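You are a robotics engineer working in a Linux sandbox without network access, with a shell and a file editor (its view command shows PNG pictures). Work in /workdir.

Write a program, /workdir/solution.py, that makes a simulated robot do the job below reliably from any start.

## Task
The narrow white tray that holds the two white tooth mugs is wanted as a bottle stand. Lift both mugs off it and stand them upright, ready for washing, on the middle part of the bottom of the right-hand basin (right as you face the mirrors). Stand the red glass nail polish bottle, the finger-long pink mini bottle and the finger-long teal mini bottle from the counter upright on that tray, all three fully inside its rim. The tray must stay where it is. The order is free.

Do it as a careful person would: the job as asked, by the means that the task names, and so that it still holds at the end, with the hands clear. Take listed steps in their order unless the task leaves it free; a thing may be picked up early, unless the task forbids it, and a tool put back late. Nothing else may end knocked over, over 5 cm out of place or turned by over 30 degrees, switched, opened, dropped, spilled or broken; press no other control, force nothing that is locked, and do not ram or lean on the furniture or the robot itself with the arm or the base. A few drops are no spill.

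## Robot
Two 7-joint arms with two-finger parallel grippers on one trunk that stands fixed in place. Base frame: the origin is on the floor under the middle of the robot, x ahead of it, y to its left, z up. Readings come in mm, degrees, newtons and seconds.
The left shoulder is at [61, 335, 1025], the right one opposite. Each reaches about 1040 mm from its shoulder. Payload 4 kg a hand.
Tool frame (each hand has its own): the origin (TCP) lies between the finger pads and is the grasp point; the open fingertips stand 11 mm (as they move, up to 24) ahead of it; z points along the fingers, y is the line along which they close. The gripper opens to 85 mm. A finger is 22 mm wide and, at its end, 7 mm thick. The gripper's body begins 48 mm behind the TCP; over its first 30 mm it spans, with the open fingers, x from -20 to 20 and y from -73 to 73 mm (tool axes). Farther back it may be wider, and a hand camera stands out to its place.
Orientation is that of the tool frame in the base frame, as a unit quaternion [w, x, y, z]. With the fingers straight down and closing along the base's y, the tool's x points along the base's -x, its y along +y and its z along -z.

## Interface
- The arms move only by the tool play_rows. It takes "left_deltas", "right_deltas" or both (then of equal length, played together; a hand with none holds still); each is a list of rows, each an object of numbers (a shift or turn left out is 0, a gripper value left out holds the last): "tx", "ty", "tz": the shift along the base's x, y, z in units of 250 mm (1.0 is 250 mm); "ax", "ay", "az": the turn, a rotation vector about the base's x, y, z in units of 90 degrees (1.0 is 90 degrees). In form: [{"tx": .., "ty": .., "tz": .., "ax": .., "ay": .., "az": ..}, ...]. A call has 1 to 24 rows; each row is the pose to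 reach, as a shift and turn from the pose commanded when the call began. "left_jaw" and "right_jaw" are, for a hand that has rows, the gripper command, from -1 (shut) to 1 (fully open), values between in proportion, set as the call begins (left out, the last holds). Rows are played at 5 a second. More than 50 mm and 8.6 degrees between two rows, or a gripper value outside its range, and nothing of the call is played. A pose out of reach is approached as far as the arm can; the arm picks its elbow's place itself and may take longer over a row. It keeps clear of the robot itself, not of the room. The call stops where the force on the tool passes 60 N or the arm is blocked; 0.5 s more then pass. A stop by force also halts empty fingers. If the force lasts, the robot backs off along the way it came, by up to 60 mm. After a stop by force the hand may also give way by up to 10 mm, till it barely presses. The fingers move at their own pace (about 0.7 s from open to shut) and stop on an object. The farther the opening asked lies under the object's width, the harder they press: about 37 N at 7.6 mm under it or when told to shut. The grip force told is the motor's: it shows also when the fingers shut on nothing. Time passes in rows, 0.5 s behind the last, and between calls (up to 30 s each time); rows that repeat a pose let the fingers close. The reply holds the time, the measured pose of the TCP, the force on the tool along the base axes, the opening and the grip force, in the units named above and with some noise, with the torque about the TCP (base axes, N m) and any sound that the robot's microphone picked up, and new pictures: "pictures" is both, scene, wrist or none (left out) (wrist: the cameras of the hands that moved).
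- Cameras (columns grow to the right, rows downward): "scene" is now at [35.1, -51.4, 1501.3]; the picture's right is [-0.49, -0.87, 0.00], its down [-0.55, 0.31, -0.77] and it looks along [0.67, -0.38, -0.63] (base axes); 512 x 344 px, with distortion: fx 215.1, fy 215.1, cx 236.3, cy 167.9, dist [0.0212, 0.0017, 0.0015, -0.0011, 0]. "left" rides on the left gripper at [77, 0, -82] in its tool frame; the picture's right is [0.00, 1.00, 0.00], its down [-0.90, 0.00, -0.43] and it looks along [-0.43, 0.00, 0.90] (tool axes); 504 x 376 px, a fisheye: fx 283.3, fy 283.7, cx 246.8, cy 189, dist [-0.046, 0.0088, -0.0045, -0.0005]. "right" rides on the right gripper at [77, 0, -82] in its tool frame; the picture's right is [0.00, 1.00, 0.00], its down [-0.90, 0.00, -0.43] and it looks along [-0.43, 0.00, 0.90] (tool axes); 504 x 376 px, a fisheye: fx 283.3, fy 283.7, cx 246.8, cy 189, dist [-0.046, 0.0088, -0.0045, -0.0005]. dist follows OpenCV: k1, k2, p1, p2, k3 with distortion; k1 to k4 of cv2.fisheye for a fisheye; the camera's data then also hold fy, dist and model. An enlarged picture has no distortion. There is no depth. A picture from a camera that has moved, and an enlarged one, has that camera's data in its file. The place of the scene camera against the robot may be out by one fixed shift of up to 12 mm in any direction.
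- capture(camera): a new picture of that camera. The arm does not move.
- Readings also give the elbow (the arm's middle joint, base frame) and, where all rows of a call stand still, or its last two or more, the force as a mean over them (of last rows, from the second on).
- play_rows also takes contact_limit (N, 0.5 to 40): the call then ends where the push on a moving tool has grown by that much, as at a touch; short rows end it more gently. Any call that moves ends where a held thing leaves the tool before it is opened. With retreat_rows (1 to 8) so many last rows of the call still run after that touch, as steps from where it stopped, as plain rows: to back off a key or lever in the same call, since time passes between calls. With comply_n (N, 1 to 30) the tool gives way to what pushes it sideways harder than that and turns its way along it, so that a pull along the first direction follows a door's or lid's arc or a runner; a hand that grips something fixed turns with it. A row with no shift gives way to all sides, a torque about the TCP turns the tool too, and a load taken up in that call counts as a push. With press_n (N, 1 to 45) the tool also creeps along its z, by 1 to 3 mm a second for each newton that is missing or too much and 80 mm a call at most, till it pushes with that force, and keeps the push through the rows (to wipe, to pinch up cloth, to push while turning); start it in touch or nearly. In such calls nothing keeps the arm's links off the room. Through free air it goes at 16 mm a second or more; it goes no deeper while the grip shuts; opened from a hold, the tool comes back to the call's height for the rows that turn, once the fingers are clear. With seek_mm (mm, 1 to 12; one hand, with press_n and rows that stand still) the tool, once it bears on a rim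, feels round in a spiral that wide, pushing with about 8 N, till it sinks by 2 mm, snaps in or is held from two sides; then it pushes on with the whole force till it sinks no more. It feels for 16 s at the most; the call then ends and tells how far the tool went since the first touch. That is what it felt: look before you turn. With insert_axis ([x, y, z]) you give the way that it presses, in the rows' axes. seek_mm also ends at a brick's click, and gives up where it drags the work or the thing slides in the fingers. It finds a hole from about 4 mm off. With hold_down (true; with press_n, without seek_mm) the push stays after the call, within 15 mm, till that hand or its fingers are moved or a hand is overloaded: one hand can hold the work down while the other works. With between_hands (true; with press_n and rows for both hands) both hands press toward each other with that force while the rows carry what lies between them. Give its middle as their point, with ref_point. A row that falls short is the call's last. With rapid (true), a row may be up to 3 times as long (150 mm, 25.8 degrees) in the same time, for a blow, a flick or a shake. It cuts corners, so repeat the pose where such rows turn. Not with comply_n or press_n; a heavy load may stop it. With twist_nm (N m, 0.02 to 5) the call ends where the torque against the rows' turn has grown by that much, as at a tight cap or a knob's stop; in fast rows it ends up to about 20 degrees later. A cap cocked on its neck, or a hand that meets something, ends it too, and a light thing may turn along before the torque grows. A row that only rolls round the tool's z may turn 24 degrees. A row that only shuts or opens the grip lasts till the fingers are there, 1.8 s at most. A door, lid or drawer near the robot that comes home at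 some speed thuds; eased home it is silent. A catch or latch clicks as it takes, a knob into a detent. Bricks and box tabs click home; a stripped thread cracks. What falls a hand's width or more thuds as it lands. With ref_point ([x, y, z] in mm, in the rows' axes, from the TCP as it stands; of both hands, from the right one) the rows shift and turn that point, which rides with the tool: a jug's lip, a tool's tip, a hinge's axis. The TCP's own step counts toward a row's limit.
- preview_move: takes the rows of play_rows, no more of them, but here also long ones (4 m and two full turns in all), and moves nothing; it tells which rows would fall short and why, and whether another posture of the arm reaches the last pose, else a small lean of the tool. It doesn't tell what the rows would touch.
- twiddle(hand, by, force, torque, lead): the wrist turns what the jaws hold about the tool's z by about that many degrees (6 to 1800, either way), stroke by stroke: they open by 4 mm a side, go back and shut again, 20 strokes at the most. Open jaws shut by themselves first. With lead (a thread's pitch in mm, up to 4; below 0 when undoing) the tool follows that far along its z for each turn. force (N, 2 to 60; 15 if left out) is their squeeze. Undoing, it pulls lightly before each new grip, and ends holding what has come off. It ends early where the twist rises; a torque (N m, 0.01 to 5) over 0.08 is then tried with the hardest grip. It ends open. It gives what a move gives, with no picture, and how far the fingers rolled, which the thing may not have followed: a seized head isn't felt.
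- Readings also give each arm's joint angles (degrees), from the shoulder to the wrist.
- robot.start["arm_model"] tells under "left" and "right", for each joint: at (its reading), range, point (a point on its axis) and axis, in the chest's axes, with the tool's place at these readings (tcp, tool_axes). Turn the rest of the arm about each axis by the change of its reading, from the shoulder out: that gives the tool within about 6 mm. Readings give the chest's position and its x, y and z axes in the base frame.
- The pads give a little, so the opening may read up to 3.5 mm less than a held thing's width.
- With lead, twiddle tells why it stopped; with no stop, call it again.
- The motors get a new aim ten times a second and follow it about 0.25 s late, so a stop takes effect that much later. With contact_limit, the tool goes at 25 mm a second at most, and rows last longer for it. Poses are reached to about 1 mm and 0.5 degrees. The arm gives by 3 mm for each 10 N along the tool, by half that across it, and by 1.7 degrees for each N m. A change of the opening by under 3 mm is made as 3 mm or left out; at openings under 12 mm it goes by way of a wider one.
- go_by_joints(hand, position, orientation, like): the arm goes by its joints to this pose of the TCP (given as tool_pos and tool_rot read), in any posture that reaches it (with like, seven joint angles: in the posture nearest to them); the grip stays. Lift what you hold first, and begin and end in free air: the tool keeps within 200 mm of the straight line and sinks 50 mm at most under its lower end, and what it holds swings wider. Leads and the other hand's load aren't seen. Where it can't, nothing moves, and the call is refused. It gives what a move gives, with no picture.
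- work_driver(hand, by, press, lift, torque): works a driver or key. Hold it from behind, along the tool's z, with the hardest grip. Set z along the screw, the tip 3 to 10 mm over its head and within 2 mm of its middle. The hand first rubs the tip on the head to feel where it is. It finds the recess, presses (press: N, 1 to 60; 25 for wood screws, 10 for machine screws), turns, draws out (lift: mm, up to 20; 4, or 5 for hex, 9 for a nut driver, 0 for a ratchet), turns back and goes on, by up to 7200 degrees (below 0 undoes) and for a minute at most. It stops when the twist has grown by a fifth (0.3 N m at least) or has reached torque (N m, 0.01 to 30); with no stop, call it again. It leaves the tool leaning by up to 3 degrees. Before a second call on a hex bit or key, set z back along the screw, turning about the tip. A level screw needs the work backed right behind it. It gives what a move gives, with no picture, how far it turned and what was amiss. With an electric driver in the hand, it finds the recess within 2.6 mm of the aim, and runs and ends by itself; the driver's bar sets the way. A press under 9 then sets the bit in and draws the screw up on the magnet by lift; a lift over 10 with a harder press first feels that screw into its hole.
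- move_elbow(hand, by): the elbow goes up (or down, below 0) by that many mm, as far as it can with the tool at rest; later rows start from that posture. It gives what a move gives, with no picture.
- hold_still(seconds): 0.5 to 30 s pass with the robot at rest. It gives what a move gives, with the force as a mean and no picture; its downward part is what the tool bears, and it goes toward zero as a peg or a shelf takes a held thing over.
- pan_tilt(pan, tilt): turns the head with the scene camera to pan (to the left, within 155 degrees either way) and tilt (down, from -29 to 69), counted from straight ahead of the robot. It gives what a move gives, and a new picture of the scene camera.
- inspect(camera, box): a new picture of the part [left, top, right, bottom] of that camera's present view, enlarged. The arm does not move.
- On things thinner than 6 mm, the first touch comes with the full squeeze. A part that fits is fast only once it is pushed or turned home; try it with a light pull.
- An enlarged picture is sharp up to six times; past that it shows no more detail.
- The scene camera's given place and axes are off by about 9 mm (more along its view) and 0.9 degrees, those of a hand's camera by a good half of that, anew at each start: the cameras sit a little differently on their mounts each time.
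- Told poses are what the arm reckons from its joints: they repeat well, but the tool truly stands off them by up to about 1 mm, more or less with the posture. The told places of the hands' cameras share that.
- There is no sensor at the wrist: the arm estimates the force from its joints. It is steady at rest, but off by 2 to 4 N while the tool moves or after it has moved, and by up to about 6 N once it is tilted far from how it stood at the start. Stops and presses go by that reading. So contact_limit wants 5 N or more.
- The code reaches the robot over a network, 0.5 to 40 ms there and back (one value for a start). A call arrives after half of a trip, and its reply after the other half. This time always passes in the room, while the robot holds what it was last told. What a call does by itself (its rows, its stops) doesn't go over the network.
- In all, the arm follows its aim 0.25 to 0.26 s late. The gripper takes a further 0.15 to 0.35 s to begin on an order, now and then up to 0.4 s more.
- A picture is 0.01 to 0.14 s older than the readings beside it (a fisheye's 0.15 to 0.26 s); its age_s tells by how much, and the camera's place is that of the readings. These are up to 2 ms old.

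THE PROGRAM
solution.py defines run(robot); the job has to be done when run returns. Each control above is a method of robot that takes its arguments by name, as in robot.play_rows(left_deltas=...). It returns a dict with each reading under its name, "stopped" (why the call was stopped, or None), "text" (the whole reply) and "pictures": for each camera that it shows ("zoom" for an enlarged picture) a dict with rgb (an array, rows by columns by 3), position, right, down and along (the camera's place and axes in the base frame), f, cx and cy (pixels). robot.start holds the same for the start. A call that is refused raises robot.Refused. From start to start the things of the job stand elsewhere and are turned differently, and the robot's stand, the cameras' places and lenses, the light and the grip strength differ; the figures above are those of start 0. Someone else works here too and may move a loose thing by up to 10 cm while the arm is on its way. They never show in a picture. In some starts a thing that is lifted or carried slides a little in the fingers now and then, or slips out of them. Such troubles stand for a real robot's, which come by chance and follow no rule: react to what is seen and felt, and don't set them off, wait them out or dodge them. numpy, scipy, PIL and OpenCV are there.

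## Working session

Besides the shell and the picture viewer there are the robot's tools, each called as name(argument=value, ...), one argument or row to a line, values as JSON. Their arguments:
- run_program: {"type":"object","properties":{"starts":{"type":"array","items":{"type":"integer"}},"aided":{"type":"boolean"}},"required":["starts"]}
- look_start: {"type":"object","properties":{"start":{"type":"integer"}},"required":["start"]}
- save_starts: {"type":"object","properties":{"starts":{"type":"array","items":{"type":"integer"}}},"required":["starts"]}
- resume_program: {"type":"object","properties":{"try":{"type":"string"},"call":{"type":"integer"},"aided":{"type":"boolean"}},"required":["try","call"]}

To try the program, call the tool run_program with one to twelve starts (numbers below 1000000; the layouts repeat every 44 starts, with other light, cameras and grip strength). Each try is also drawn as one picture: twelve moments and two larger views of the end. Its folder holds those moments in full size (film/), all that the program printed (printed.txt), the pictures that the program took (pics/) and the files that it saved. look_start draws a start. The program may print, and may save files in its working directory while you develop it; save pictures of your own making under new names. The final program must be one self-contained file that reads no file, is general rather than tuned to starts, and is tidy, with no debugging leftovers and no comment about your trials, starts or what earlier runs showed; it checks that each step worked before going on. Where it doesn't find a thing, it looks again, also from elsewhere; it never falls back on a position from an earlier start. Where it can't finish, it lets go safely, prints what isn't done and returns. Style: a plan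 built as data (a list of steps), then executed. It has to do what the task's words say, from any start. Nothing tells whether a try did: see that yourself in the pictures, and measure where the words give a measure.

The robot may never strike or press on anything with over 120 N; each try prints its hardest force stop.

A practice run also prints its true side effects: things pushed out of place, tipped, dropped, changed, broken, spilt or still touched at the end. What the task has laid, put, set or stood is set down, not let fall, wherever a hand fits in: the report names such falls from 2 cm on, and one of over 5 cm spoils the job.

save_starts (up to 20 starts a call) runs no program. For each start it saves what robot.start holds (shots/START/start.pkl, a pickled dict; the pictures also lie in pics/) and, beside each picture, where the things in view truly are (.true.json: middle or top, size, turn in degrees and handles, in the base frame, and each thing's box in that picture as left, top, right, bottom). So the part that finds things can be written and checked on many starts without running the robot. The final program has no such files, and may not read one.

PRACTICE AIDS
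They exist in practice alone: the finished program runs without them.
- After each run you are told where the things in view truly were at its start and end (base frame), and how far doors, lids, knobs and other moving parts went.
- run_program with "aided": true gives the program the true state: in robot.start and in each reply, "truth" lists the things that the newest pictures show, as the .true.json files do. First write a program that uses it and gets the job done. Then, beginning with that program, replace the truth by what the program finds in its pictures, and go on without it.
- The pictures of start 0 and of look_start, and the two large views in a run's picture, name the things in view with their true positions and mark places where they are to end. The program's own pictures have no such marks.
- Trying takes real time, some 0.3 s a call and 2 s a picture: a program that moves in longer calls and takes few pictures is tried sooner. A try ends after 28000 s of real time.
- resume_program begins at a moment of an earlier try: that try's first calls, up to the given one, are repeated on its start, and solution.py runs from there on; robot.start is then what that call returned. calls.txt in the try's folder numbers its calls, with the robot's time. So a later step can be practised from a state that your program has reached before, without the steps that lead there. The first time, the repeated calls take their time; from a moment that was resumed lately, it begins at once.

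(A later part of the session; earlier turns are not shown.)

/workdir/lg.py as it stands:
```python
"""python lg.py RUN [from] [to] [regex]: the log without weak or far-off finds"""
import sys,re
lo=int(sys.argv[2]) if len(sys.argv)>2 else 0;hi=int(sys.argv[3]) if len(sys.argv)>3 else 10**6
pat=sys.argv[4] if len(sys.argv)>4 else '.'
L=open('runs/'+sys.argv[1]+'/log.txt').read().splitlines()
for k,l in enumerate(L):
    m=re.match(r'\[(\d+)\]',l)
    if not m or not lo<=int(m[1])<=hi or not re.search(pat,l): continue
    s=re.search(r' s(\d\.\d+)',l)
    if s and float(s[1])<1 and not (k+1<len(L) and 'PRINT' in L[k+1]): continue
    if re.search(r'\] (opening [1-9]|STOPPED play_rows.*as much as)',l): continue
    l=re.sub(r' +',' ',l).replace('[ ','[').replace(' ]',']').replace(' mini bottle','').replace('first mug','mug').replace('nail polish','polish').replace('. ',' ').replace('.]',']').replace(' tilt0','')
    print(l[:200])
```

```bash
cd /workdir && cat src/h_plan.py src/e_space.py; cat dbg.py
```

```text
# ---------------------------------------------------------------- the plan

GOAL_HALF_U, GOAL_HALF_V = 75.0, 150.0                     # the flat middle part of the basin's bottom
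MUG_SPOTS = [flat_pose(u, v, z=BOTTOM_Z) for u, v in ((30, -108), (-26, -45), (15, 105), (-20, -108), (-26, 45))]
RELAY_SPOTS = ([flat_pose(u, v, z=BOTTOM_Z) for u, v in ((-10, 65), (15, 115), (-15, 20), (-10, -65))]
               + [flat_pose(u, v, z=COUNTER_Z) for u, v in ((0, -430), (50, -520))])
LYING_SPOTS = ([flat_pose(u, v, 180, COUNTER_Z) for u, v in ((40, -440), (70, -530))]      # x: where its top points
               + [flat_pose(0, 90, 120, BOTTOM_Z), flat_pose(0, -90, -120, BOTTOM_Z)])
SLOT_PATTERNS = [tuple(zip((-1, 0, 1), across))
                 for across in ((0, 0, 0), (-1, 0, 1), (1, 0, -1), (1, -1, 1), (-1, 1, -1))]
RIM_CLEARANCE = 11.0
RELAY_SURCHARGE = 8.0


@dataclass
class Step:
    """One thing to do. A spot on the tray is given in the tray's frame, any other in the basin's."""
    action: str
    name: str = None
    spot: Pose = None
    on_tray: bool = False

    def target(self, scene):
        return scene.tray @ self.spot if self.on_tray else self.spot


def tray_margin(tray, point):
    """How far a point lies inside the tray's rim."""
    straight = np.array([TRAY_HALF_LENGTH, TRAY_HALF_WIDTH]) - TRAY_CORNER
    beyond = np.abs(tray.inverse().apply(point)[..., :2]) - straight
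    return TRAY_CORNER - TRAY_WALL - np.linalg.norm(np.maximum(beyond, 0), axis=-1) - np.minimum(beyond.max(-1), 0)


def slot_pose(shape, slot):
    """Where a bottle stands in the tray's frame; slots count from -1 to 1 along and across it."""
    reach = np.array([TRAY_HALF_LENGTH, TRAY_HALF_WIDTH]) - TRAY_WALL - RIM_CLEARANCE - shape.radius
    return flat_pose(*reach * slot)


def in_place(scene, name):
    pose, radius = scene.things.get(name), SHAPES[name].radius
    if pose is None or not upright(pose):
        return False
    if name in MUGS:
        return bool((np.abs(pose.place[:2]) + 0.7 * radius < [GOAL_HALF_U, GOAL_HALF_V]).all())
    return scene.tray is not None and tray_margin(scene.tray, pose.place) > radius


def is_free(scene, name, spot, gap=6.0):
    balls = thing_balls(SHAPES[name], spot)
    return all((to_thing(balls[:, :3], SHAPES[other], pose) - balls[:, 3]).min() > gap
               for other, pose in scene.moved(name).things.items())


def ways_to_bring(linkages, scene, name, spot, limit=np.inf):
    """The ways to bring a thing to a spot with one hand, as costs and pairs of visits; the cheapest first."""
    pose = scene.things[name]
    barred = any(np.allclose((pose.place, spot.place), ends, atol=15) for ends in scene.impasses)
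    if is_free(scene, name, spot) and not barred:
        grips = grips_for(SHAPES[name], pose)
        source, target = (Site(linkages, scene, name, at, grips, at is pose) for at in (pose, spot))
        yield from transfers(source, target, limit)


def bringing_cost(*arguments):
    return next((cost for cost, _, _ in ways_to_bring(*arguments)), np.inf)


def carry_steps(linkages, scene, name, goals):
    """The cost and steps of the best way to any of the goals: directly, or by a stop for a new grip."""
    best = (np.inf, [])
    for rank, goal in enumerate(goals):
        if best[0] > 12 * rank:
            cost = bringing_cost(linkages, scene, name, goal.target(scene)) + 12 * rank
            best = min(best, (cost, [goal]), key=lambda option: option[0])
    for goal, stop in itertools.product(goals[:2], RELAY_SPOTS):
        if best[0] > RELAY_SURCHARGE + 8 and np.linalg.norm(stop.place - scene.things[name].place) > 30:
            cost = RELAY_SURCHARGE + bringing_cost(linkages, scene, name, stop, best[0] - RELAY_SURCHARGE)
            if cost < best[0]:
                cost += bringing_cost(linkages, scene.moved(name, stop), name, goal.target(scene), best[0] - cost)
                best = min(best, (cost, [Step("leave", name, stop), goal]), key=lambda option: option[0])
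    return best[0], [step for leave in best[1] for step in (replace(leave, action="take"), leave)]


def steps_for(linkages, scene, name, goals):
    """The same, but a thing that lies may first be laid down where it is easier to stand up."""
    best, shape, pose = carry_steps(linkages, scene, name, goals), SHAPES[name], scene.things[name]
    for spot in LYING_SPOTS:
        stop = axis_pose(spot.apply([-shape.height / 2, 0, shape.lying_height]), spot.turn[:, 0])
        if not upright(pose) and not best[1] and np.isfinite(cost := bringing_cost(linkages, scene, name, stop)):
            more, steps = carry_steps(linkages, scene.moved(name, stop), name, goals)
            if steps:
                best = (RELAY_SURCHARGE + cost + more, [Step("take", name, stop), Step("leave", name, stop)] + steps)
    return best


def standing_cost(shape, spot):
    """What speaks against a place on the tray: the towel's hem, and too little ledge under it."""
    balls = thing_balls(shape, spot)
    cloth = (towel_field()(balls[:, :3]) - balls[:, 3]).min()
    support = min(spot.place[0] - LEDGE_FRONT_U, BASIN_HALF_V - abs(spot.place[1]))
    return 14 * ramp(cloth, 12, -6) + 4 * ramp(support, 25, 5)


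def tray_goals(linkages, scene, names):
    """A slot on the tray for each of these bottles, in the order in which to fill them."""
    others = functools.reduce(Scene.moved, names, scene)
    sites = {}

    def cost(option, measure):
        filled, total = others, 0.0
        for count, (name, slot) in enumerate(option):
            shape, spot = SHAPES[name], scene.tray @ slot_pose(SHAPES[name], slot)
            key = (shape.height, slot, frozenset((SHAPES[other].height, at) for other, at in option[:count]))
            if key not in sites:
                site = Site(linkages, filled, name, spot, grips_for(shape, spot), False)
                sites[key] = (site, standing_cost(shape, spot) if is_free(filled, name, spot) else np.inf)
            total += sites[key][1] + measure(sites[key][0])
            filled = filled.moved(name, spot)
        return total

    options = [tuple(zip(order, slots)) for order in itertools.permutations(names)
               for pattern in SLOT_PATTERNS for slots in itertools.permutations(pattern, len(names))]
    best = (np.inf, ())
    for bound, option in sorted((cost(option, Site.least_bound), option) for option in options):
        if bound + 1.5 * len(names) >= best[0]:
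            break
        best = min(best, (cost(option, Site.least_cost), option))
    return [Step("leave", name, slot_pose(SHAPES[name], slot), True) for name, slot in best[1]]


def room_making_steps(linkages, scene, bottles):
    """Steps that take a bottle off the tray again, so that it and these others can be set there in a better order."""
    for name in BOTTLES:
        if in_place(scene, name) and tray_goals(linkages, scene, bottles + [name]):
            if steps := carry_steps(linkages, scene, name, [Step("leave", name, spot) for spot in RELAY_SPOTS])[1]:
                return steps
    return []


def make_plan(linkages, scene):
    """The steps that are still to do, as far as they can be done from here."""
    steps = []
    while mugs := [name for name in MUGS if name in scene.things and not in_place(scene, name)]:
        options = [steps_for(linkages, scene, name, [Step("leave", name, spot) for spot in MUG_SPOTS
                                                     if is_free(scene, name, spot)]) for name in mugs]
        more = min(options, key=lambda option: option[0])[1]
        if not more:
            return steps
        steps += more
        scene = scene.moved(more[-1].name, more[-1].spot)
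    bottles = [name for name in BOTTLES if name in scene.things and not in_place(scene, name)]
    if bottles and scene.tray is not None:
        goals = tray_goals(linkages, scene, bottles)
        if not goals and (more := room_making_steps(linkages, scene, bottles)):
            return steps + more + make_plan(linkages, scene.moved(more[-1].name, more[-1].spot))
        for goal in goals:
            if more := steps_for(linkages, scene, goal.name, [goal])[1]:
                steps += [Step("look_at_tray")] + more
                scene = scene.moved(goal.name, goal.target(scene))
    return steps


# ---------------------------------------------------------------- room to move in

FURNITURE_BOXES = (
    ((COUNTER_FRONT_U, -1200, 0), (400, 1200, COUNTER_Z)),
    ((WALL_U, -1200, 0), (400, 1200, 2500)),
    ((-1500, -1300, 0), (400, -1100, 2500)),
    ((-1500, 1020, 0), (400, 1200, 2500)),
    ((BASIN_FRONT_U, OTHER_BASIN_V - BASIN_HALF_V, 0), (400, 1200, LEDGE_Z)),
    ((100, OTHER_BASIN_V - 160, 0), (400, 1200, 1100)),
    ((-105, BASIN_HALF_V, 0), (400, 1200, 860)),           # a rag between the basins
    ((COUNTER_FRONT_U, -1200, 0), (400, -635, 905)),       # a hair dryer and other clutter
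    ((170, -1200, 0), (400, -680, 1100)),
)
FURNITURE_RODS = (
    ((170, -5, 1006), (105, -5, 1002), 12),                # the tap's spout and lever
    ((105, -5, 1002), (80, -5, 980), 12),
    ((175, -5, 1052), (132, -5, 1048), 12),
    ((200, -100, 935), (235, -335, 935), 14),              # a squeegee on the ledge
    ((220, -215, 940), (283, -225, 1105), 16),
    ((248, -596, 825), (248, -660, 825), 25),              # the dryer's plug
)
HOLLOW_PROFILES = (                                        # outward direction, then (distance, z) from foot to rim
    ((-1, 0), ((0, BOTTOM_Z), (72, BOTTOM_Z), (92, 860), (100, LEDGE_Z))),
    ((1, 0), ((100, BOTTOM_Z), (122, 860), (LEDGE_FRONT_U, LEDGE_Z))),
    *(((0, side), ((160, BOTTOM_Z), (211, 857), (278, LEDGE_Z))) for side in (-1, 1)),
)
TOWEL_HOOK = np.array([270.0, 268.0, 1490.0])
TOWEL_HEM = np.array([[280, 160, 1113], [225, 173, 997], [193, 198, 1019], [167, 243, 1055], [192, 298, 1055],
                      [278, 311, 985], [281, 370, 1105]], float)
TOWEL_WAIST = np.array([[278, 198, 1240], [225, 193, 1240], [195, 211, 1240], [167, 236, 1240], [155, 301, 1240],
                        [241, 325, 1240], [282, 342, 1240]], float)


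def to_box(points, low, high):
    outside = np.maximum(np.float32(low) - points, points - np.float32(high))
    return np.sqrt(np.square(np.maximum(outside, 0)).sum(-1)) + np.minimum(outside.max(-1), 0)


def to_rod(points, start, end, radius):
    offset, along = points - np.float32(start), np.float32(end) - np.float32(start)
    offset = offset - np.clip(offset @ along / (along @ along), 0, 1)[..., None] * along
    return np.sqrt(np.square(offset).sum(-1)) - radius


def to_cylinder(points, low, high, radius, bore=-np.inf):
    from_axis = np.hypot(points[..., 0], points[..., 1])
    radial = np.maximum(from_axis - radius, bore - from_axis)
    axial = np.maximum(low - points[..., 2], points[..., 2] - high)
    return np.hypot(np.maximum(radial, 0), np.maximum(axial, 0)) + np.minimum(np.maximum(radial, axial), 0)


def hollow_walls():
    """The planes that bound the basin's hollow, as inward normals and offsets."""
    normals, offsets = [], []
    for outward, profile in HOLLOW_PROFILES:
        for (near, low), (far, high) in zip(profile, profile[1:]):
            normals.append(unit(np.r_[np.multiply(outward, low - high), far - near]))
            offsets.append(normals[-1] @ np.r_[np.multiply(outward, near), low])
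    return np.float32(normals), np.float32(offsets)


def to_furniture(points):
    normals, offsets = hollow_walls()
    aside = to_box(points[..., :2], (BASIN_FRONT_U + 35, 35 - BASIN_HALF_V), (WALL_U, BASIN_HALF_V - 35)) - 30
    block = to_box(np.stack([aside, points[..., 2]], -1), (-900, 0), (0, LEDGE_Z - 5)) - 5
    parts = [np.maximum(block, (points @ normals.T - offsets).min(-1)),
             to_cylinder(points - np.float32(PLUG), -20, 21, PLUG_RADIUS + 2),
             to_cylinder(points - np.float32(TAP), -10, 143, 25)]
    parts += [to_box(points, *box) for box in FURNITURE_BOXES] + [to_rod(points, *rod) for rod in FURNITURE_RODS]
    for v in MIRROR_VS:
        beside = np.hypot(points[..., 1] - v, np.maximum(MIRROR_ROUND_Z - points[..., 2], 0)) - MIRROR_RADIUS
        parts.append(np.maximum(beside, MIRROR_U - points[..., 0]))
    return np.min(parts, 0)


@functools.cache
def towel_sheet():
    """Points all over the towel that hangs between the mirrors."""
    hem, waist = (np.concatenate([np.linspace(a, b, 16) for a, b in zip(ring, ring[1:])])
                  for ring in (TOWEL_HEM, TOWEL_WAIST))
    return np.concatenate([np.linspace(hem, waist, 24), np.linspace(waist, TOWEL_HOOK, 12)]).reshape(-1, 3)


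class DistanceField:
    """A distance function, tabulated inside a box."""

    def __init__(self, exact, low, high, step):
        self.exact, self.low, self.step = exact, np.float32(low), step
        axes = [np.arange(a, b, step) for a, b in zip(low, high)]
        slices = [exact(np.float32(grid([u], *axes[1:]))) for u in axes[0]]
        self.table = np.reshape(slices, [len(axis) for axis in axes])

    def __call__(self, points):
        cells = (points - self.low) / self.step
        values = map_coordinates(self.table, np.moveaxis(cells, -1, 0), order=1, cval=np.nan)
        beyond = np.isnan(values)
        if beyond.any():
            values[beyond] = self.exact(points[beyond])
        return values


@functools.cache
def furniture_field():
    return DistanceField(to_furniture, (-500, -800, 790), (310, 560, 1460), 7.0)


@functools.cache
def towel_field():
    sheet = cKDTree(towel_sheet())
    near = DistanceField(lambda points: np.minimum(sheet.query(points, distance_upper_bound=100)[0], 100),
                         (50, 60, 890), (310, 470, 1560), 7.0)
    near.exact = lambda points: 100.0
    return near


def sight_gaps(distances, eye, points):
    """How closely the line of sight to each point passes what a distance field describes."""
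    return distances(np.float32(np.linspace(eye, points, 40))).min(0)


def finger_tip(width):
    """How far the fingertips stand ahead of the grasp point."""
    return np.sqrt(57.5 ** 2 - (width / 2 - 5.5) ** 2) - 33


def finger_balls(width):
    """Balls (x, y, z, radius; tool frame) that fill both fingers at this opening."""
    half, tip = width / 2, finger_tip(width)
    balls = [(x, half + 3.5, tip - back, 3.5) for x in (-7.5, 0, 7.5) for back in (3.5, 11, 19)]
    balls += [(x, half + 6.5, tip - back, 6.5) for x in (-4.5, 4.5) for back in (22, 32)]
    balls += [(x, half + 8, tip - 44.5, 7) for x in (-12, 0, 12)]
    knuckle = np.linspace((half + 25.7, tip - 51), (30 + 0.4 * width, -85), 3)
    balls += [(x, y, z, 9) for x in (-5, 5) for y, z in knuckle]
    balls += [(x, half / 2 + 10, tip / 2 - 60, 7) for x in (-12, 12)]
    return np.float32(balls + [(x, -y, z, radius) for x, y, z, radius in balls])


def finger_blocks(width):
    """The corners of blocks (tool frame) that cover what the hand's own camera sees of it."""
    half, tip = width / 2, finger_tip(width)
    blocks = [grid([-11, 11], [half, half + 7], [tip, tip - 38]),
              grid([-7, 7], [half + 6, half + 14], [tip - 10, tip - 50]),
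              np.r_[grid([-20, 20], [half + 1, half + 15], [tip - 38, tip - 48]), grid([-20, 20], [5, 20], [-85])],
              np.r_[grid([-14, 14], [half + 8, half + 34], [tip - 44, tip - 54]),
                    grid([-14, 14], [25, 40 + 0.4 * width], [-88])],
              grid([-20, 20], [0, 28], [-48, -85])]
    return blocks + [block * [1, -1, 1] for block in blocks]


BODY_BALLS = np.float32(
    [(x, y, -62, 14) for x in (-6, 6) for y in (-16, 16)]
    + [(0, y, -100, 34) for y in (-10, 10)] + [(0, 0, z, 42) for z in (-130, -160)]
    + [(0, 0, z, 48) for z in (-195, -230, -270, -309)]
    + [(-42, y, z, 14) for y in (-10, 10) for z in (-74, -95)]
    + [(x, y, z, 15) for x in (70, 86) for y in (-12, 12) for z in (-77, -92)] + [(50, 0, -105, 20)]
    + [(60, y, -165, 24) for y in (-25, 0, 25)])


def hand_balls(*widths):
    return np.concatenate([finger_balls(width) for width in widths] + [BODY_BALLS])


def thing_balls(shape, pose):
    """Balls that line a thing's surface."""
    balls = []
    for low, high, radius in shape.solids:
        size = min(radius, 8.0)
        for height in np.linspace(low + size, high - size, max(2, round((high - low) / 18))):
            ring = circle(UP * height, radius - size, max(1, round((radius - size) / 2)))[0]
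            balls.append(np.c_[pose.apply(ring), np.full(len(ring), size)])
    return np.float32(np.concatenate(balls))


def carried(balls, places, turns):
    """The balls' middles under each of many poses."""
    return balls[:, :3] @ np.swapaxes(np.float32(turns), -1, -2) + np.float32(places)[..., None, :]


def to_thing(points, shape, pose):
    local = (points - np.float32(pose.place)) @ np.float32(pose.turn)
    return np.min([to_cylinder(local, *solid, shape.bore) for solid in shape.solids], 0)


@dataclass
class Scene:
    """What is known of the loose things."""
    things: dict = field(default_factory=dict)
    tray: Pose = None
    failures: list = field(default_factory=list)           # tool poses at which something went wrong
    impasses: list = field(default_factory=list)           # pairs of places between which no route was found
    slack: float = 0.0                                     # how much farther off the furniture is taken to be

    def moved(self, name, pose=None):
        """A copy with that thing at another pose, or taken away."""
        things = {other: place for other, place in self.things.items() if other != name}
        return replace(self, things=things if pose is None else {**things, name: pose})

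    def gaps(self, points, radii):
        """For each hard thing, the least gap between it and each set of balls."""
        gaps = [furniture_field()(points) + self.slack]
        gaps += [to_thing(points, SHAPES[name], pose) for name, pose in self.things.items()]
        if self.tray is not None:
            local = (points - np.float32(self.tray.place)) @ np.float32(self.tray.turn)
            corner = np.array([TRAY_HALF_LENGTH, TRAY_HALF_WIDTH, TRAY_RIM_Z - TRAY_FLOOR_Z])
            gaps[0] = np.minimum(gaps[0], to_box(local, -corner, corner))
        return np.array([(gap - radii).min(-1) for gap in gaps])

    def risk(self, balls, places, turns):
        """The cost of having these balls at each pose: little in free air, more in the towel, most by hard things."""
        points = carried(balls, places, turns)
        gaps, cloth = self.gaps(points, balls[:, 3]), (towel_field()(points) - balls[:, 3]).min(-1)
        hard = np.where(gaps > 1.0, 14 * np.exp(-np.maximum(gaps, 0) / 6), np.inf)
        return hard.sum(0) + np.square(np.maximum(15 - cloth, 0) / 14)




# ======================================================================== development harness
import pickle, time, traceback
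np.set_printoptions(precision=1, suppress=True, linewidth=170)
_LOG, _T0, _REC, _DRAW, _TRUTH, _G = [], time.time(), [], [], [], globals()
_print = print
def wrap(degrees, period=360.0): return (degrees + period / 2) % period - period / 2
def log(*a):
    _LOG.append(f"[{len(_REC)}] " + " ".join(f"{x:.2f}" if isinstance(x, float) else str(x) for x in a))
    if _G.get("_ECHO"): _print(_LOG[-1])
def print(*a):
    log("PRINT", *a); _print(f"[{len(_REC)}]", *a)

class _Recorder:
    def __init__(s, robot): s.r, s.start, s.Refused = robot, robot.start, robot.Refused
    def __getattr__(s, name):
        def f(**k):
            try: reply = getattr(s.r, name)(**k)
            except s.r.Refused as e:
                _REC.append((name, k, str(e))); log("REFUSED", name, str(e)); raise
            _REC.append((name, k, reply))
            if reply.get("stopped"): log("STOPPED", name, reply["stopped"][:110])
            if reply.get("pictures") and "truth" in reply:
                t = reply["truth"]; _TRUTH[:] = t["things"] if isinstance(t, dict) else t
            for line in reply["text"].splitlines():
                if "sound" in line.lower() or "heard" in line.lower(): log("SOUND", line[:120])
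            return reply
        return f

def _wrap(owner, name, after):
    inner = owner[name] if isinstance(owner, dict) else getattr(owner, name)
    def outer(*a, **k):
        t = time.time(); r = inner(*a, **k); after(r, time.time() - t, *a, **k); return r
    if isinstance(owner, dict): owner[name] = outer
    else: setattr(owner, name, outer)

_TRUE_NAME = {"first mug": "tooth mug", "second mug": "tooth mug", "nail polish": "nail polish", "pink mini bottle": "mini body lotion bottle", "teal mini bottle": "mini shampoo bottle", "tray": "mug tray"}
def _true(name, middle):
    found = [(_JOB.rig.room.inverse().apply(t["centre"]), t) for t in _TRUTH if t["name"] == _TRUE_NAME[name] and "centre" in t]
    return min(found, key=lambda f: np.linalg.norm(f[0] - middle)) if found else (None, None)
def _err(name, middle):
    p, t = _true(name, middle)
    return "" if t is None else f"ERR {middle - p} tilt{t.get('tilt')}"
def _desc(v):
    z, x = v.tool.turn[:, 2], v.tool.turn[:, 0]
    return f"{v.side} sur{v.grip.surcharge:.0f} t{polar(-z):.0f}{'u' if x[2] <= 0 else 'o'} h{azimuth(z) if polar(-z) > 1 else azimuth(-x):.0f} c{v.cost:.1f} at{v.tool.place} empty{v.empty_way.ravel().round().astype(int).tolist()} loaded{v.loaded_way.ravel().round().astype(int).tolist()}"
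def _mark(view, find, tag):
    if _G.get("_ECHO"): _DRAW.append((len(_REC), tag, view.picture, view.pose, view.free.copy(), find, list(_TRUTH), _JOB.rig.room))
def _name(shape): return next(n for n, s in SHAPES.items() if s is shape)
def _f(tag):
    def after(r, dt, view, *a, **k):
        if r.score > 0.6 or len(a[2]) == 400:
            log(tag, _name(r.shape), r.pose.place, f"e{r.edges:.2f} c{r.colours:.2f} s{r.score:.2f}", _err(_name(r.shape), r.pose.apply(UP * r.shape.height / 2)))
            _mark(view, r, tag)
    return after
for _n, _t in (("find_standing", "stand"), ("find_lying", "lie")): _wrap(_G, _n, _f(_t))
def _near(r, dt, view, scene, name, *a):
    k = _true(name, r.middle)[0]; far = k is not None and np.linalg.norm((k - r.middle)[:2]) > 3.5
    if r.in_sight < 0.6 or far: log(f"   in sight {r.in_sight:.2f} score {r.score:.2f} blended", _err(name, r.middle))
_wrap(_G, "find_near", _near)
def _tray(r, dt, view, *a):
    t = _true("tray", r[0].place)[1]
    log("tray", r[0].place, float(azimuth(r[0].turn[:, 0])), r[1], _err("tray", r[0].place + 2 * UP), "" if t is None else f"yaw {wrap(azimuth(_JOB.rig.room.turn @ r[0].turn[:, 0]) - t['yaw'] - 90, 180):.1f}")
    _mark(view, r[0], "tray")
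_wrap(_G, "find_tray", _tray)
def _follow(r, dt, s, view):
    hand = next(h for h in _JOB.hands.values() if h.load); half = UP * hand.load.shape.height / 2
    lost = r is None; r = r or s.held
    d = r @ s.held.inverse(); p, t = _true(hand.load.name, (hand.pose @ r).apply(half)); text = ""
    if t: text = f"TRUE shift {hand.pose.inverse().apply(p) - s.held.apply(half)} tilt {t.get('tilt')} (est {polar((hand.pose @ r).turn[:, 2]):.1f})"
    log("held", hand.load.name, "LOST" if lost else "", f"n{len(s.points)} shift {r.apply(half) - s.held.apply(half)} swivel {to_vector(d.turn)[1]:.1f} q0 0 w{hand.width}", text)
    _mark(view, (s.points, d), "held")
_wrap(Imprint, "follow", _follow)
def _imprint(r, dt, s, view, shape, held, tool):
    hand = next(h for h in _JOB.hands.values() if h.load); half = UP * shape.height / 2
    p, t = _true(hand.load.name, (hand.pose @ held).apply(half))
    log("imprint", len(s.points), "" if t is None else f"TRUE shift {hand.pose.inverse().apply(p) - held.apply(half)} tilt {t.get('tilt')}")
    _mark(view, (s.points, flat_pose(0, 0)), "held")
_wrap(Imprint, "__init__", _imprint)
_wrap(_G, "find_vanity", lambda r, dt, *a: log("vanity", r[0].place, float(azimuth(r[0].turn[:, 0])), r[1]))
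_wrap(_G, "refit_basin", lambda r, dt, view: (log("refit", r[0].place, float(azimuth(r[0].turn[:, 0])), r[1]), _mark(view, r[0], "basin")))
_wrap(_G, "camera_error", lambda r, dt, *a: log("camera", r.place))
_wrap(_G, "make_plan", lambda r, dt, *a: log("PLAN", f"{dt:.0f}s", [(s.name[:6], *s.spot.place[:2].round().tolist()) for s in r if s.action == "leave"]))
_wrap(Router, "route", lambda r, dt, s, *a: (r is None or dt > 1.5 or len(r) > 2) and log("route", s.linkage.side, f"{dt:.1f}s", r and [x.pose.place.round().tolist() for x in r]))
_wrap(Hand, "swing", lambda r, dt, s, stop, *a: np.abs(stop.angles - s.angles).max() > 12 and log("posture off", stop.angles.round(), s.angles.round()))
_wrap(Hand, "set_opening", lambda r, dt, s, w: w < 80 and log("opening", float(w), "->", s.width, "F", s.reading("ft_force"), s.pose.place))
_wrap(Hand, "glide", lambda r, dt, s, p, **k: (r or k.get("stride")) and log("glide", (r or "")[:25], s.pose.place - p.place, "F", s.reading("ft_force"), s.angles.round()))
_wrap(Job, "__init__", lambda r, dt, s, robot: _G.__setitem__("_JOB", s))
def _room(r, dt, s):
    t = [t for t in _TRUTH if t["name"] == "far basin"]
    log("room", s.rig.room.place, float(azimuth(s.rig.room.turn[:, 0])), f"TRUE at {s.rig.room.inverse().apply(t[0]['top'])} yaw {t[0]['yaw']}" if t else "")
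_wrap(Job, "find_basin", _room)
_wrap(Job, "survey", lambda r, dt, s: log("SURVEY", f"{dt:.0f}s", {n[:6]: p.place.round().tolist() + [round(polar(p.turn[:, 2]))] for n, p in s.scene.things.items()}))
_wrap(Job, "go_to_take", lambda r, dt, s, name, spot: log("TAKE", name, _desc(r)))
_wrap(Job, "go_to_leave", lambda r, dt, s, hand, spot: log("LEAVE", hand.load.name, spot.place, _desc(r[0])))
_SHAKE = False
if _SHAKE:                                                 # believe each thing elsewhere once, as if it had been moved since
    _take, _shaken = Job.take, set()
    def _shaken_take(s, step):
        pose, rng = s.scene.things[step.name], np.random.default_rng(len(_REC))
        if step.name not in _shaken and step.name in BOTTLES:
            _shaken.add(step.name)
            for _ in range(200):
                wrong = pose.shifted(about_z(rng.uniform(0, 360))[:, 0] * rng.choice([12, 25, 40, 60, 100]))
                if -75 < wrong.place[0] < 180 and -590 < wrong.place[1] < -320 and is_free(s.scene, step.name, wrong, 15) and np.isfinite(bringing_cost(s.linkages, s.scene.moved(step.name, wrong), step.name, step.target(s.scene))):
                    s.scene.things[step.name] = wrong; log("SHAKE", step.name, wrong.place - pose.place); break
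        return _take(s, step)
    Job.take = _shaken_take
_run = run
def _resumed(robot):
    if all(c in robot.start.get("pictures", {}) for c in ("left", "right", "scene")): return
    s = dict(robot.play_rows(left_deltas=[{"tz": 0.0}] * 5, right_deltas=[{"tz": 0.0}] * 5, left_jaw=1, right_jaw=1)); s.update(robot.hold_still(seconds=1))
    s["pictures"] = {c: robot.capture(camera=c)["pictures"][c] for c in ("left", "right", "scene")}
    return {**robot.start, **s}
def run(robot):
    recorder = _Recorder(robot); recorder.start = _resumed(robot) or robot.start
    try: _run(recorder)
    except Exception:
        if _G.get("_ECHO"): raise
        print(traceback.format_exc())
    if _G.get("_ECHO"): return
    _print(f"calls {len(_REC)} real {time.time() - _T0:.0f}s")
    open("log.txt", "w").write("\n".join(_LOG) + "\n")
    pickle.dump((recorder.start, _REC), open("rec.pkl", "wb"))
```

```bash
cd /workdir && ls runs | tail -30; python lg.py 031_start74 55 80 | cut -c1-260; cat src/f_joints.py
```

```text
028_start68
028_start77
029_start48
029_start49
029_start51
029_start68
030_start52
030_start53
030_start56
030_start58
030_start59
030_start60
030_start63
030_start64
030_start65
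030_start67
030_start69
030_start70
031_start71
031_start72
031_start73
031_start74
031_start75
031_start76
031_start78
031_start79
031_start80
031_start82
031_start84
031_start85
[56] stand mug [216.8 184.8 929] e0.71 c0.93 s1.96 ERR [-0.7 -1.1 -0.5]
[59] stand mug [217 186.1 929] e0.51 c0.70 s1.41 ERR [-0.5 0.2 -0.5]
[59] in sight 0.00 score 1.41 blended ERR [-0.4 0.1 -0.5]
[61] opening 0.00 -> 56.40 F [-1.2 -0.5 0] [209.5 189.2 967.3]
[63] imprint 324 TRUE shift [0.7 0.4 0.1] tilt 0
[65] glide it was held back by 3 mm [-0.4 -0.1 -1.8] F [0.3 -1 1.1] [32 55 29 51 -38 34 19]
[68] held second mug n324 shift [-13.3 0 14.3] swivel 0.4 q0 0 w55.9 TRUE shift [-13.4 0.5 14.5] tilt 2 (est 0.6)
[72] held second mug n324 shift [-13.3 0 14.3] swivel 0.4 q0 0 w55.9 TRUE shift [-12.8 0.4 13.8] tilt 2 (est 0.2)
[73] stand mug [26.2 -105.7 827] e0.60 c0.86 s1.67 ERR [0.1 1.5 0.5]
[77] held second mug n324 shift [-13.3 0 14.3] swivel 0.4 q0 0 w55.9 TRUE shift [-13.3 0.5 13.8] tilt 2 (est 0.1)
[77] LEAVE second mug [-26 -45 827] left sur2 t46o h-100 c6.3 at[-24.4 -36.1 884.9] empty[8, 46, 46, 16, 91, 91] loaded[0, 0, 60, 11, 63, 123]
[80] glide stopped in row 12 (left h [-0.1 -0.4 6.8] F [0.8 -1.3 0.6] [23 68 -13 38 -35 64 86]
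# ---------------------------------------------------------------- postures and routes

UPPER_ARM, FOREARM, WRIST_TO_TOOL = 420.8, 314.4, 309.4
JOINT_LOW = np.array([-175, -126, -175, 2, -175, -117, -175])
JOINT_HIGH = np.array([175, 126, 175, 145, 175, 117, 175])
JOINT_SIGNS = {"left": np.array([-1, 1, 1, 1, 1, 1, 1]), "right": np.array([1, 1, -1, 1, -1, 1, -1])}
JOINT_WEIGHTS = np.array([1, 1, 1, 1, 0.6, 0.6, 0.4]) / 70
TOOL_FLIP = np.diag([-1.0, -1.0, 1.0])
ELBOW_SWINGS = np.arange(-20.0, 81.0, 10.0)                # outward from straight up, about the line to the wrist


def azimuth(vectors):
    return np.degrees(np.arctan2(vectors[..., 1], vectors[..., 0]))


def polar(vectors):
    return np.degrees(np.arccos(np.clip(vectors[..., 2], -1, 1)))


class Linkage:
    """One arm's geometry, with shoulder and wrist taken as ball joints."""

    def __init__(self, side, chest):
        self.side, self.outward, self.chest = side, 1 if side == "left" else -1, chest
        self.mount = chest @ flat_pose(60, 330 * self.outward)

    def postures(self, places, turns, swings=ELBOW_SWINGS):
        """Joint angles and their strain for each tool pose, bend of the wrist and swing of the elbow."""
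        turns = self.mount.turn.T @ turns
        wrist = (places - self.mount.place) @ self.mount.turn - WRIST_TO_TOOL * turns[..., 2]
        span, axis = np.linalg.norm(wrist, axis=-1, keepdims=True), unit(wrist)
        along = np.minimum((UPPER_ARM ** 2 - FOREARM ** 2 + span ** 2) / (2 * span), UPPER_ARM - 0.01)
        up = unit(UP - axis[:, 2:] * axis) * np.sqrt(UPPER_ARM ** 2 - along ** 2)
        swing = np.radians(swings)[:, None]
        out = self.outward * np.cross(up, axis)
        elbow = (along * axis)[:, None] + np.cos(swing) * up[:, None] + np.sin(swing) * out[:, None]
        q1, q2 = azimuth(elbow), polar(elbow / UPPER_ARM)
        upper = about_z(q1) @ about_y(q2)
        forearm = np.einsum("...ji,...j->...i", upper, unit(wrist[:, None] - elbow))
        q3, q4 = azimuth(forearm), polar(forearm)
        rest = np.swapaxes(upper @ about_z(q3) @ about_y(q4), -1, -2) @ (turns @ TOOL_FLIP)[:, None]
        sets = [(q1, q2, q3, q4, azimuth(bend * rest[..., 2]), bend * polar(rest[..., 2]),
                 azimuth(bend * rest[..., 2, :] * [-1, 1, 1])) for bend in (1, -1)]
        angles = np.stack([np.stack(each, -1) for each in sets], 1) * JOINT_SIGNS[self.side]
        margin = np.minimum(angles - JOINT_LOW, JOINT_HIGH - angles)
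        strain = (3 * np.square(ramp(margin, 22, 0)).sum(-1) + 3 * np.square(ramp(angles[..., 3], 35, 10))
                  + 2 * np.square(ramp(np.abs(angles[..., [1, 5]]), 20, 0)).sum(-1)
                  + np.square((swings - 30) / 70))
        trunk = self.trunk_gap(self.mount.apply(elbow), self.mount.apply(wrist)[:, None])[:, None]
        return angles, np.where((margin.min(-1) > 4) & (angles[..., 3] > 17) & (trunk > 0), strain, np.inf)

    def frames(self, angles):
        """Elbow, wrist, tool place and tool turn for each set of joint angles."""
        q = np.moveaxis(angles * JOINT_SIGNS[self.side], -1, 0)
        turn = self.mount.turn @ about_z(q[0]) @ about_y(q[1])
        elbow = self.mount.place + UPPER_ARM * turn[..., 2]
        turn = turn @ about_z(q[2]) @ about_y(q[3])
        wrist = elbow + FOREARM * turn[..., 2]
        turn = turn @ about_z(q[4]) @ about_y(q[5]) @ about_z(q[6]) @ TOOL_FLIP
        return elbow, wrist, wrist + WRIST_TO_TOOL * turn[..., 2], turn

    def trunk_gap(self, *points):
        ends = self.chest.apply([[0, 0, -400], [30, 0, 480]])
        return functools.reduce(np.minimum, [to_rod(some, *ends, 160) for some in points])

    def links(self, angles):
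        """The arm as rods."""
        joints = [self.mount.place, *(part[0] for part in self.frames(np.array([angles]))[:3])]
        return list(zip(joints, joints[1:], (55, 55, 85)))


@dataclass
class Stop:
    """A tool pose with a posture that reaches it."""
    pose: Pose
    angles: np.ndarray
    strain: float = 0.0


def over_the_edge(places):
    """How near a carried thing is to being over the floor, from 0 to 2."""
    return 2 * ramp(places[..., 0], -30, -120)


def joint_distance(some, others):
    return np.linalg.norm((some - others) * np.float32(JOINT_WEIGHTS), axis=-1)


def stops_at(linkage, poses, swings=ELBOW_SWINGS, most_strain=6.0):
    places, turns = np.array([pose.place for pose in poses]), np.array([pose.turn for pose in poses])
    angles, strain = linkage.postures(places, turns, swings)
    return [Stop(poses[at[0]], angles[at], strain[at]) for at in zip(*np.nonzero(strain < most_strain))]


class Router:
    """Finds a chain of moves by the joints through free air."""

    def __init__(self, linkage, scene, balls, other_links, load=None):
        self.linkage, self.scene, self.balls, self.other_links, self.load = linkage, scene, balls, other_links, load

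    def gaps(self, elbows, wrists, places, turns):
        points = carried(self.balls, places, turns)
        arm = np.float32(np.swapaxes(np.linspace(elbows, wrists, 6), 0, 1))
        points, radii = np.concatenate([points, arm], 1), np.r_[self.balls[:, 3], [55] * 6]
        others = np.min([to_rod(points, *link) for link in self.other_links] + [towel_field()(points)], 0)
        return np.minimum(self.scene.gaps(points, radii).min(0), (others - radii).min(-1))

    def efforts(self, starts, ends):
        """The joints' way, and a surcharge for straightening a loaded wrist and bending it the other way."""
        return joint_distance(starts, ends) + 4 * (self.load is not None) * (starts[..., 5] * ends[..., 5] < 0)

    def leg_costs(self, start, ends):
        """What the legs from one set of joint angles to many cost; infinite where the tool would swing too wide."""
        elbows, wrists, places, turns = self.linkage.frames(np.linspace(start, ends, 7))
        offsets, along = places - places[0], unit(places[-1] - places[0])
        ahead = np.clip((offsets * along).sum(-1), 0, np.linalg.norm(offsets[-1], axis=-1))
        stray = np.linalg.norm(offsets - ahead[..., None] * along, axis=-1).max(0)
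        sink = places[[0, -1], :, 2].min(0) - places[..., 2].min(0)
        fine = (stray < 150) & (sink < 30) & (self.linkage.trunk_gap(elbows, wrists, places).min(0) > -20)
        costs = self.efforts(start, ends) + stray / 100
        if self.load is not None:
            lean = polar(turns @ self.load.turn[:, 2])
            lean = lean.max(0) - lean[[0, -1]].max(0)
            fine &= stray < 100
            costs += lean / 20 + over_the_edge(places).mean(0)
            costs += 2 * ramp(places[..., 2], 1040, 1240).mean(0)
        return np.where(fine, costs, np.inf)

    def is_free(self, start, end):
        """Whether a leg keeps well clear of everything; near its ends it need only be as clear as they are."""
        parts = np.linspace(0, 1, int(np.clip(np.abs(end.angles - start.angles).max() / 3, 6, 45)))[:, None]
        elbows, wrists, places, turns = self.linkage.frames(start.angles + parts * (end.angles - start.angles))
        places = places + (1 - parts) * (start.pose.place - places[0])
        gaps = self.gaps(elbows, wrists, places, turns)
        gone = np.r_[0, np.cumsum(np.linalg.norm(np.diff(places, axis=0), axis=1))]
        return (gaps >= np.minimum(28, np.minimum(gaps[0] + 0.1 * gone, gaps[-1] + 0.1 * (gone[-1] - gone)) - 1)).all()

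    def hubs(self, start, goal):
        """Stops in open air: near the ends of the route, between them and along the front of the basin."""
        first, last = start.pose, goal.pose
        poses = [pose.shifted(by) for pose in (first, last) for by in ([0, 0, 90], [-90, 0, 30], [-90, 0, 120])]
        for part, u, z in itertools.product((0.25, 0.5, 0.75), (-20, 50), (1030, 1090)):
            between = first.toward(last, part)
            poses.append(Pose(np.array([u, between.place[1], z]), between.turn))
        turns = [about_z(spin) @ pose.turn for pose in (first, last) for spin in (-90, -45, 0, 45, 90)]
        if self.load is None:
            turns += [tool_turn(heading, 0) for heading in (0, 90, 180, 270)]
        places = grid([-150, -20], [-450, -300, -150, 0, 150], [1050, 1150])
        poses += [Pose(place, turn) for place in places for turn in turns]
        stops = stops_at(self.linkage, poses, np.array([-20.0, 0.0, 30.0, 60.0]))
        return self.in_the_open(stops + (self.wrist_turns(start.angles, goal.angles) if self.load is None else []))

    def wrist_turns(self, start, goal):
        """Stops scattered round the joints' direct way, by which an empty hand can change its wrist's posture."""
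        scatter = np.random.default_rng(0).normal(0, [15, 15, 15, 20, 20, 20, 10], (500, 7))
        angles = np.linspace(start, goal, 500) + scatter
        places, turns = self.linkage.frames(angles)[2:]
        fine = (((angles > JOINT_LOW + 10) & (angles < JOINT_HIGH - 10)).all(1)
                & (np.abs(angles[:, [1, 5]]) > 12).all(1)
                & (places[:, 0] > -450) & (places[:, 2] > 1000) & (places[:, 2] < 1400))
        return [Stop(Pose(places[i], turns[i]), angles[i], 4.0) for i in np.flatnonzero(fine)]

    def in_the_open(self, stops):
        if not stops:
            return []
        gaps = self.gaps(*self.linkage.frames(np.array([stop.angles for stop in stops])))
        return [stop for stop, gap in zip(stops, gaps) if gap > 32]

    def route(self, start, goals):
        """The stops on a cheap way to any of the goals, or None."""
        hubs = self.hubs(start, goals[0])
        return self.search(start, goals, hubs, 0.0) or self.search(start, goals, hubs, 20.0)

    def search(self, start, goals, hubs, urge):
        """A best-first search; urge is how much it hurries to get the wrist bent the way it has to end."""
        nodes = [start] + goals + hubs
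        angles, ends = np.array([node.angles for node in nodes]), slice(1, 1 + len(goals))
        entry = np.array([node.strain * (1.0 if i <= len(goals) else 0.2) for i, node in enumerate(nodes)]) + 0.7
        wrong_way = ramp(angles[:, None, 5] * np.sign(angles[ends, 5]), 30, -90)
        ahead = (1.6 * (self.efforts(angles[:, None], angles[ends]) + entry[ends]) + urge * wrong_way).min(1)
        ahead[ends] = 0
        queue, before = [(0.0, 0.0, 0, 0)], {}
        for _ in range(4000):
            if not queue or len(before) > 250:
                break
            _, cost, node, parent = heapq.heappop(queue)
            if node in before or (node and not self.is_free(nodes[parent], nodes[node])):
                continue
            before[node] = parent
            if 1 <= node <= len(goals):
                chain = [node]
                while before[chain[0]]:
                    chain.insert(0, before[chain[0]])
                return [nodes[i] for i in chain]
            costs = cost + self.leg_costs(angles[node], angles) + entry
            for i in np.flatnonzero(np.isfinite(costs)):
                heapq.heappush(queue, (costs[i] + ahead[i], costs[i], i, node))
        return None
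```

```bash
cd /workdir && grep -h "TAKE .* mug" runs/03[01]_*/log.txt | sed -e 's/.*TAKE//' | awk '{print}' | cut -c1-170 | head -70
```

```text
 first mug right sur0 t38o h40 c6.4 at[192.9 134.2 981. ] empty[-31, -26, 51, -121, -26, 71] loaded[0, 0, 22, -122, -26, 72]
 second mug left sur2 t46o h-20 c11.5 at[210.2 197.8 967.3] empty[-44, 16, 45, -134, 16, 65] loaded[0, 0, 22, -122, -26, 72]
 first mug left sur0 t30o h-10 c2.5 at[168.5 154.8 981. ] empty[-32, 6, 56, -64, 11, 113] loaded[0, 0, 60, -44, 8, 138]
 second mug left sur4 t36o h-27 c4.2 at[218.7 118.1 999.8] empty[-34, 17, 53, -68, 34, 105] loaded[0, 0, 22, -122, -26, 72]
 first mug left sur0 t30o h-20 c2.7 at[171.7 118.9 981. ] empty[-31, 11, 56, -61, 22, 113] loaded[0, 0, 22, -122, -26, 72]
 second mug right sur4 t36u h-3 c2.9 at[225.  105.8 999.8] empty[-38, 2, 53, -76, 5, 105] loaded[0, 0, 22, -122, 26, 72]
 first mug right sur4 t36u h-27 c5.8 at[202.1  75.1 999.8] empty[-34, 17, 53, -68, 34, 105] loaded[0, 0, 22, -122, 26, 72]
 second mug right sur4 t36o h3 c5.9 at[227.1 136.3 999.8] empty[-38, -2, 53, -128, -2, 73] loaded[0, 0, 22, -122, 26, 72]
 first mug left sur4 t36o h-37 c5.1 at[166.3  63.9 999.8] empty[-31, 23, 53, -121, 23, 73] loaded[0, 0, 22, -122, 26, 72]
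 second mug left sur4 t36o h-27 c3.1 at[201.4 120.7 999.8] empty[-34, 17, 53, -68, 34, 105] loaded[0, 0, 22, -122, -26, 72]
 first mug left sur0 t46o h50 c5.5 at[194.4 156.6 981. ] empty[-30, -36, 45, -120, -36, 65] loaded[0, 0, 22, -117, -44, 60]
 second mug left sur4 t27u h35 c9.7 at[ 194.3  237.3 1001.8] empty[-24, -17, 58, -114, -17, 78] loaded[0, 0, 22, -86, -60, 90]
 first mug left sur4 t27u h-35 c5.1 at[ 172.    73.1 1001.8] empty[-24, 17, 58, -48, 34, 116] loaded[0, 0, 95, -90, 0, 105]
 second mug left sur4 t18o h-32 c3.4 at[ 170.1  138.5 1003.3] empty[-17, 11, 62, -107, 11, 82] loaded[0, 0, 22, -74, 47, 111]
 first mug left sur0 t38u h-10 c5.7 at[175.3 214.8 981. ] empty[-39, 7, 51, -79, 14, 102] loaded[0, 0, 95, -90, 0, 105]
 second mug left sur0 t46o h10 c8.2 at[236.5 184.6 981. ] empty[-46, -8, 45, -136, -8, 65] loaded[0, 0, 22, -122, -26, 72]
 first mug left sur0 t30o h-20 c3.6 at[173.7 124.3 981. ] empty[-31, 11, 56, -61, 22, 113] loaded[0, 0, 95, -90, 0, 105]
 second mug left sur4 t36u h-57 c3.6 at[201.9  71.3 999.8] empty[-21, 32, 53, -42, 64, 105] loaded[0, 0, 22, -41, 61, 123]
 first mug left sur4 t36o h-37 c7.5 at[201.3  62.9 999.8] empty[-31, 23, 53, -121, 23, 73] loaded[0, 0, 22, -122, 26, 72]
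 second mug left sur4 t36o h-17 c4.3 at[218.9 123.7 999.8] empty[-37, 11, 53, -127, 11, 73] loaded[0, 0, 22, -122, -26, 72]
 first mug right sur0 t46o h50 c6.2 at[206.3 156.9 981. ] empty[-30, -36, 45, -120, -36, 65] loaded[0, 0, 22, -122, -26, 72]
 second mug right sur4 t36u h27 c10.7 at[208.5 241.5 999.8] empty[-34, -17, 53, -124, -17, 73] loaded[0, 0, 22, -122, -26, 72]
 first mug left sur4 t36u h3 c6.5 at[229.5 132.1 999.8] empty[-38, -2, 53, -76, -5, 105] loaded[0, 0, 22, -122, -26, 72]
 second mug left sur4 t36o h37 c13.9 at[215.2 240.3 999.8] empty[-31, -23, 53, -121, -23, 73] loaded[0, 0, 22, -91, -68, 74]
 second mug left sur2 t46u h-30 c10.9 at[221.1 239.7 967.3] empty[-54, 31, 20, -107, 62, 40] loaded[0, 0, 22, -103, 59, 60]
 second mug left sur2 t46u h-30 c11.1 at[221.7 239.3 967.3] empty[-54, 31, 20, -107, 62, 40] loaded[0, 0, 22, -103, 59, 60]
 first mug right sur0 t30u h30 c2.0 at[171.4 155.3 981. ] empty[-28, -16, 56, -56, -32, 113] loaded[0, 0, 95, -90, 0, 105]
 second mug right sur0 t46u h50 c6.4 at[228.2 192.  981. ] empty[-30, -36, 45, -120, -36, 65] loaded[0, 0, 22, -122, -26, 72]
 second mug right sur0 t0u h-120 c0.2 at[ 14.3 115.2 879. ] empty[0, 0, 65, 0, 0, 130] loaded[0, 0, 60, 0, 0, 130]
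 first mug right sur4 t36u h13 c6.1 at[228.3 129.5 999.8] empty[-37, -9, 53, -127, -9, 73] loaded[0, 0, 22, -111, -26, 74]
 second mug right sur0 t54o h40 c8.8 at[231.9 222.9 981. ] empty[-40, -34, 38, -81, -68, 76] loaded[0, 0, 22, -77, -65, 95]
 second mug right sur0 t0u h-140 c0.9 at[ 14.1 114.2 879. ] empty[0, 0, 65, 0, 0, 130] loaded[0, 0, 60, 0, 0, 130]
 first mug right sur4 t27u h-15 c3.9 at[ 177.    89.6 1001.8] empty[-29, 8, 58, -57, 15, 116] loaded[0, 0, 22, -101, 27, 90]
 second mug right sur0 t38u h0 c5.7 at[221.9 172.  981. ] empty[-60, 0, 26, -120, 0, 51] loaded[0, 0, 22, -122, 26, 72]
 first mug left sur0 t38u h-50 c9.1 at[190.7 247.  981. ] empty[-38, 46, 26, -77, 92, 51] loaded[0, 0, 22, -74, 88, 71]
 second mug left sur2 t46o h-20 c10.5 at[212.9 189.6 967.3] empty[-44, 16, 45, -134, 16, 65] loaded[0, 0, 22, -122, -26, 72]
 first mug right sur4 t36u h-7 c10.8 at[215.3 142.  999.8] empty[-38, 4, 53, -76, 9, 105] loaded[0, 0, 22, -122, -26, 72]
 second mug right sur4 t36u h37 c9.5 at[201.5 248.7 999.8] empty[-31, -23, 53, -121, -23, 73] loaded[0, 0, 22, -91, -68, 74]
 first mug left sur4 t27u h-35 c5.1 at[ 209.5  100.5 1001.8] empty[-24, 17, 58, -114, 17, 78] loaded[0, 0, 22, -122, -26, 72]
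 first mug left sur4 t27u h-35 c7.4 at[ 214.2  105.9 1001.8] empty[-24, 17, 58, -114, 17, 78] loaded[0, 0, 22, -122, -26, 72]
 second mug left sur2 t46u h40 c5.9 at[225.7 178.2 967.3] empty[-36, -30, 45, -126, -30, 65] loaded[0, 0, 22, -122, -26, 72]
 first mug left sur0 t38u h-60 c10.1 at[187.1 250.9 981. ] empty[-30, 52, 26, -120, 52, 46] loaded[0, 0, 22, -116, 47, 60]
 first mug left sur0 t30u h-30 c7.5 at[187.1 250.9 981. ] empty[-49, 28, 33, -98, 56, 65] loaded[0, 0, 22, -122, -26, 72]
 second mug left sur4 t36o h-7 c4.7 at[204.4 141.  999.8] empty[-38, 4, 53, -76, 9, 105] loaded[0, 0, 22, -122, -26, 72]
 second mug left sur4 t36o h-37 c6.7 at[183.3 162.4 999.8] empty[-31, 23, 53, -121, 23, 73] loaded[0, 0, 95, -90, 0, 105]
 first mug left sur4 t36u h-13 c4.3 at[173.  167.9 999.8] empty[-37, 9, 53, -74, 18, 105] loaded[0, 0, 22, -72, 17, 123]
 second mug right sur4 t36u h-3 c2.7 at[171.8 100.2 999.8] empty[-38, 2, 53, -76, 5, 105] loaded[0, 0, 22, -73, 4, 123]
 first mug left sur4 t27o h-35 c4.5 at[ 178.   100.5 1001.8] empty[-24, 17, 58, -114, 17, 78] loaded[0, 0, 22, -122, -26, 72]
 second mug left sur0 t38o h0 c7.2 at[219.1 180.8 981. ] empty[-60, 0, 26, -120, 0, 51] loaded[0, 0, 22, -122, -26, 72]
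 first mug left sur0 t38o h-10 c2.1 at[176.9 112.  981. ] empty[-39, 7, 51, -79, 14, 102] loaded[0, 0, 95, -90, 0, 105]
 second mug right sur4 t36u h17 c4.2 at[234.8 135.7 999.8] empty[-37, -11, 53, -127, -11, 73] loaded[0, 0, 22, -122, 26, 72]
 first mug left sur4 t36o h-27 c8.5 at[176.9 164.  999.8] empty[-34, 17, 53, -68, 34, 105] loaded[0, 0, 22, -122, -26, 72]
 second mug left sur0 t54u h-30 c10.4 at[233.  234.2 981. ] empty[-55, 32, 15, -109, 63, 31] loaded[0, 0, 22, -105, 61, 51]
 first mug left sur0 t38u h-60 c9.3 at[182.1 240.4 981. ] empty[-30, 52, 26, -120, 52, 46] loaded[0, 0, 22, -57, 100, 71]
 second mug right sur0 t38u h10 c4.5 at[208.5 178.2 981. ] empty[-39, -7, 51, -79, -14, 102] loaded[0, 0, 22, -122, 26, 72]
 second mug right sur0 t38u h10 c3.3 at[201.9 181.5 981. ] empty[-39, -7, 51, -79, -14, 102] loaded[0, 0, 22, -76, -13, 121]
```

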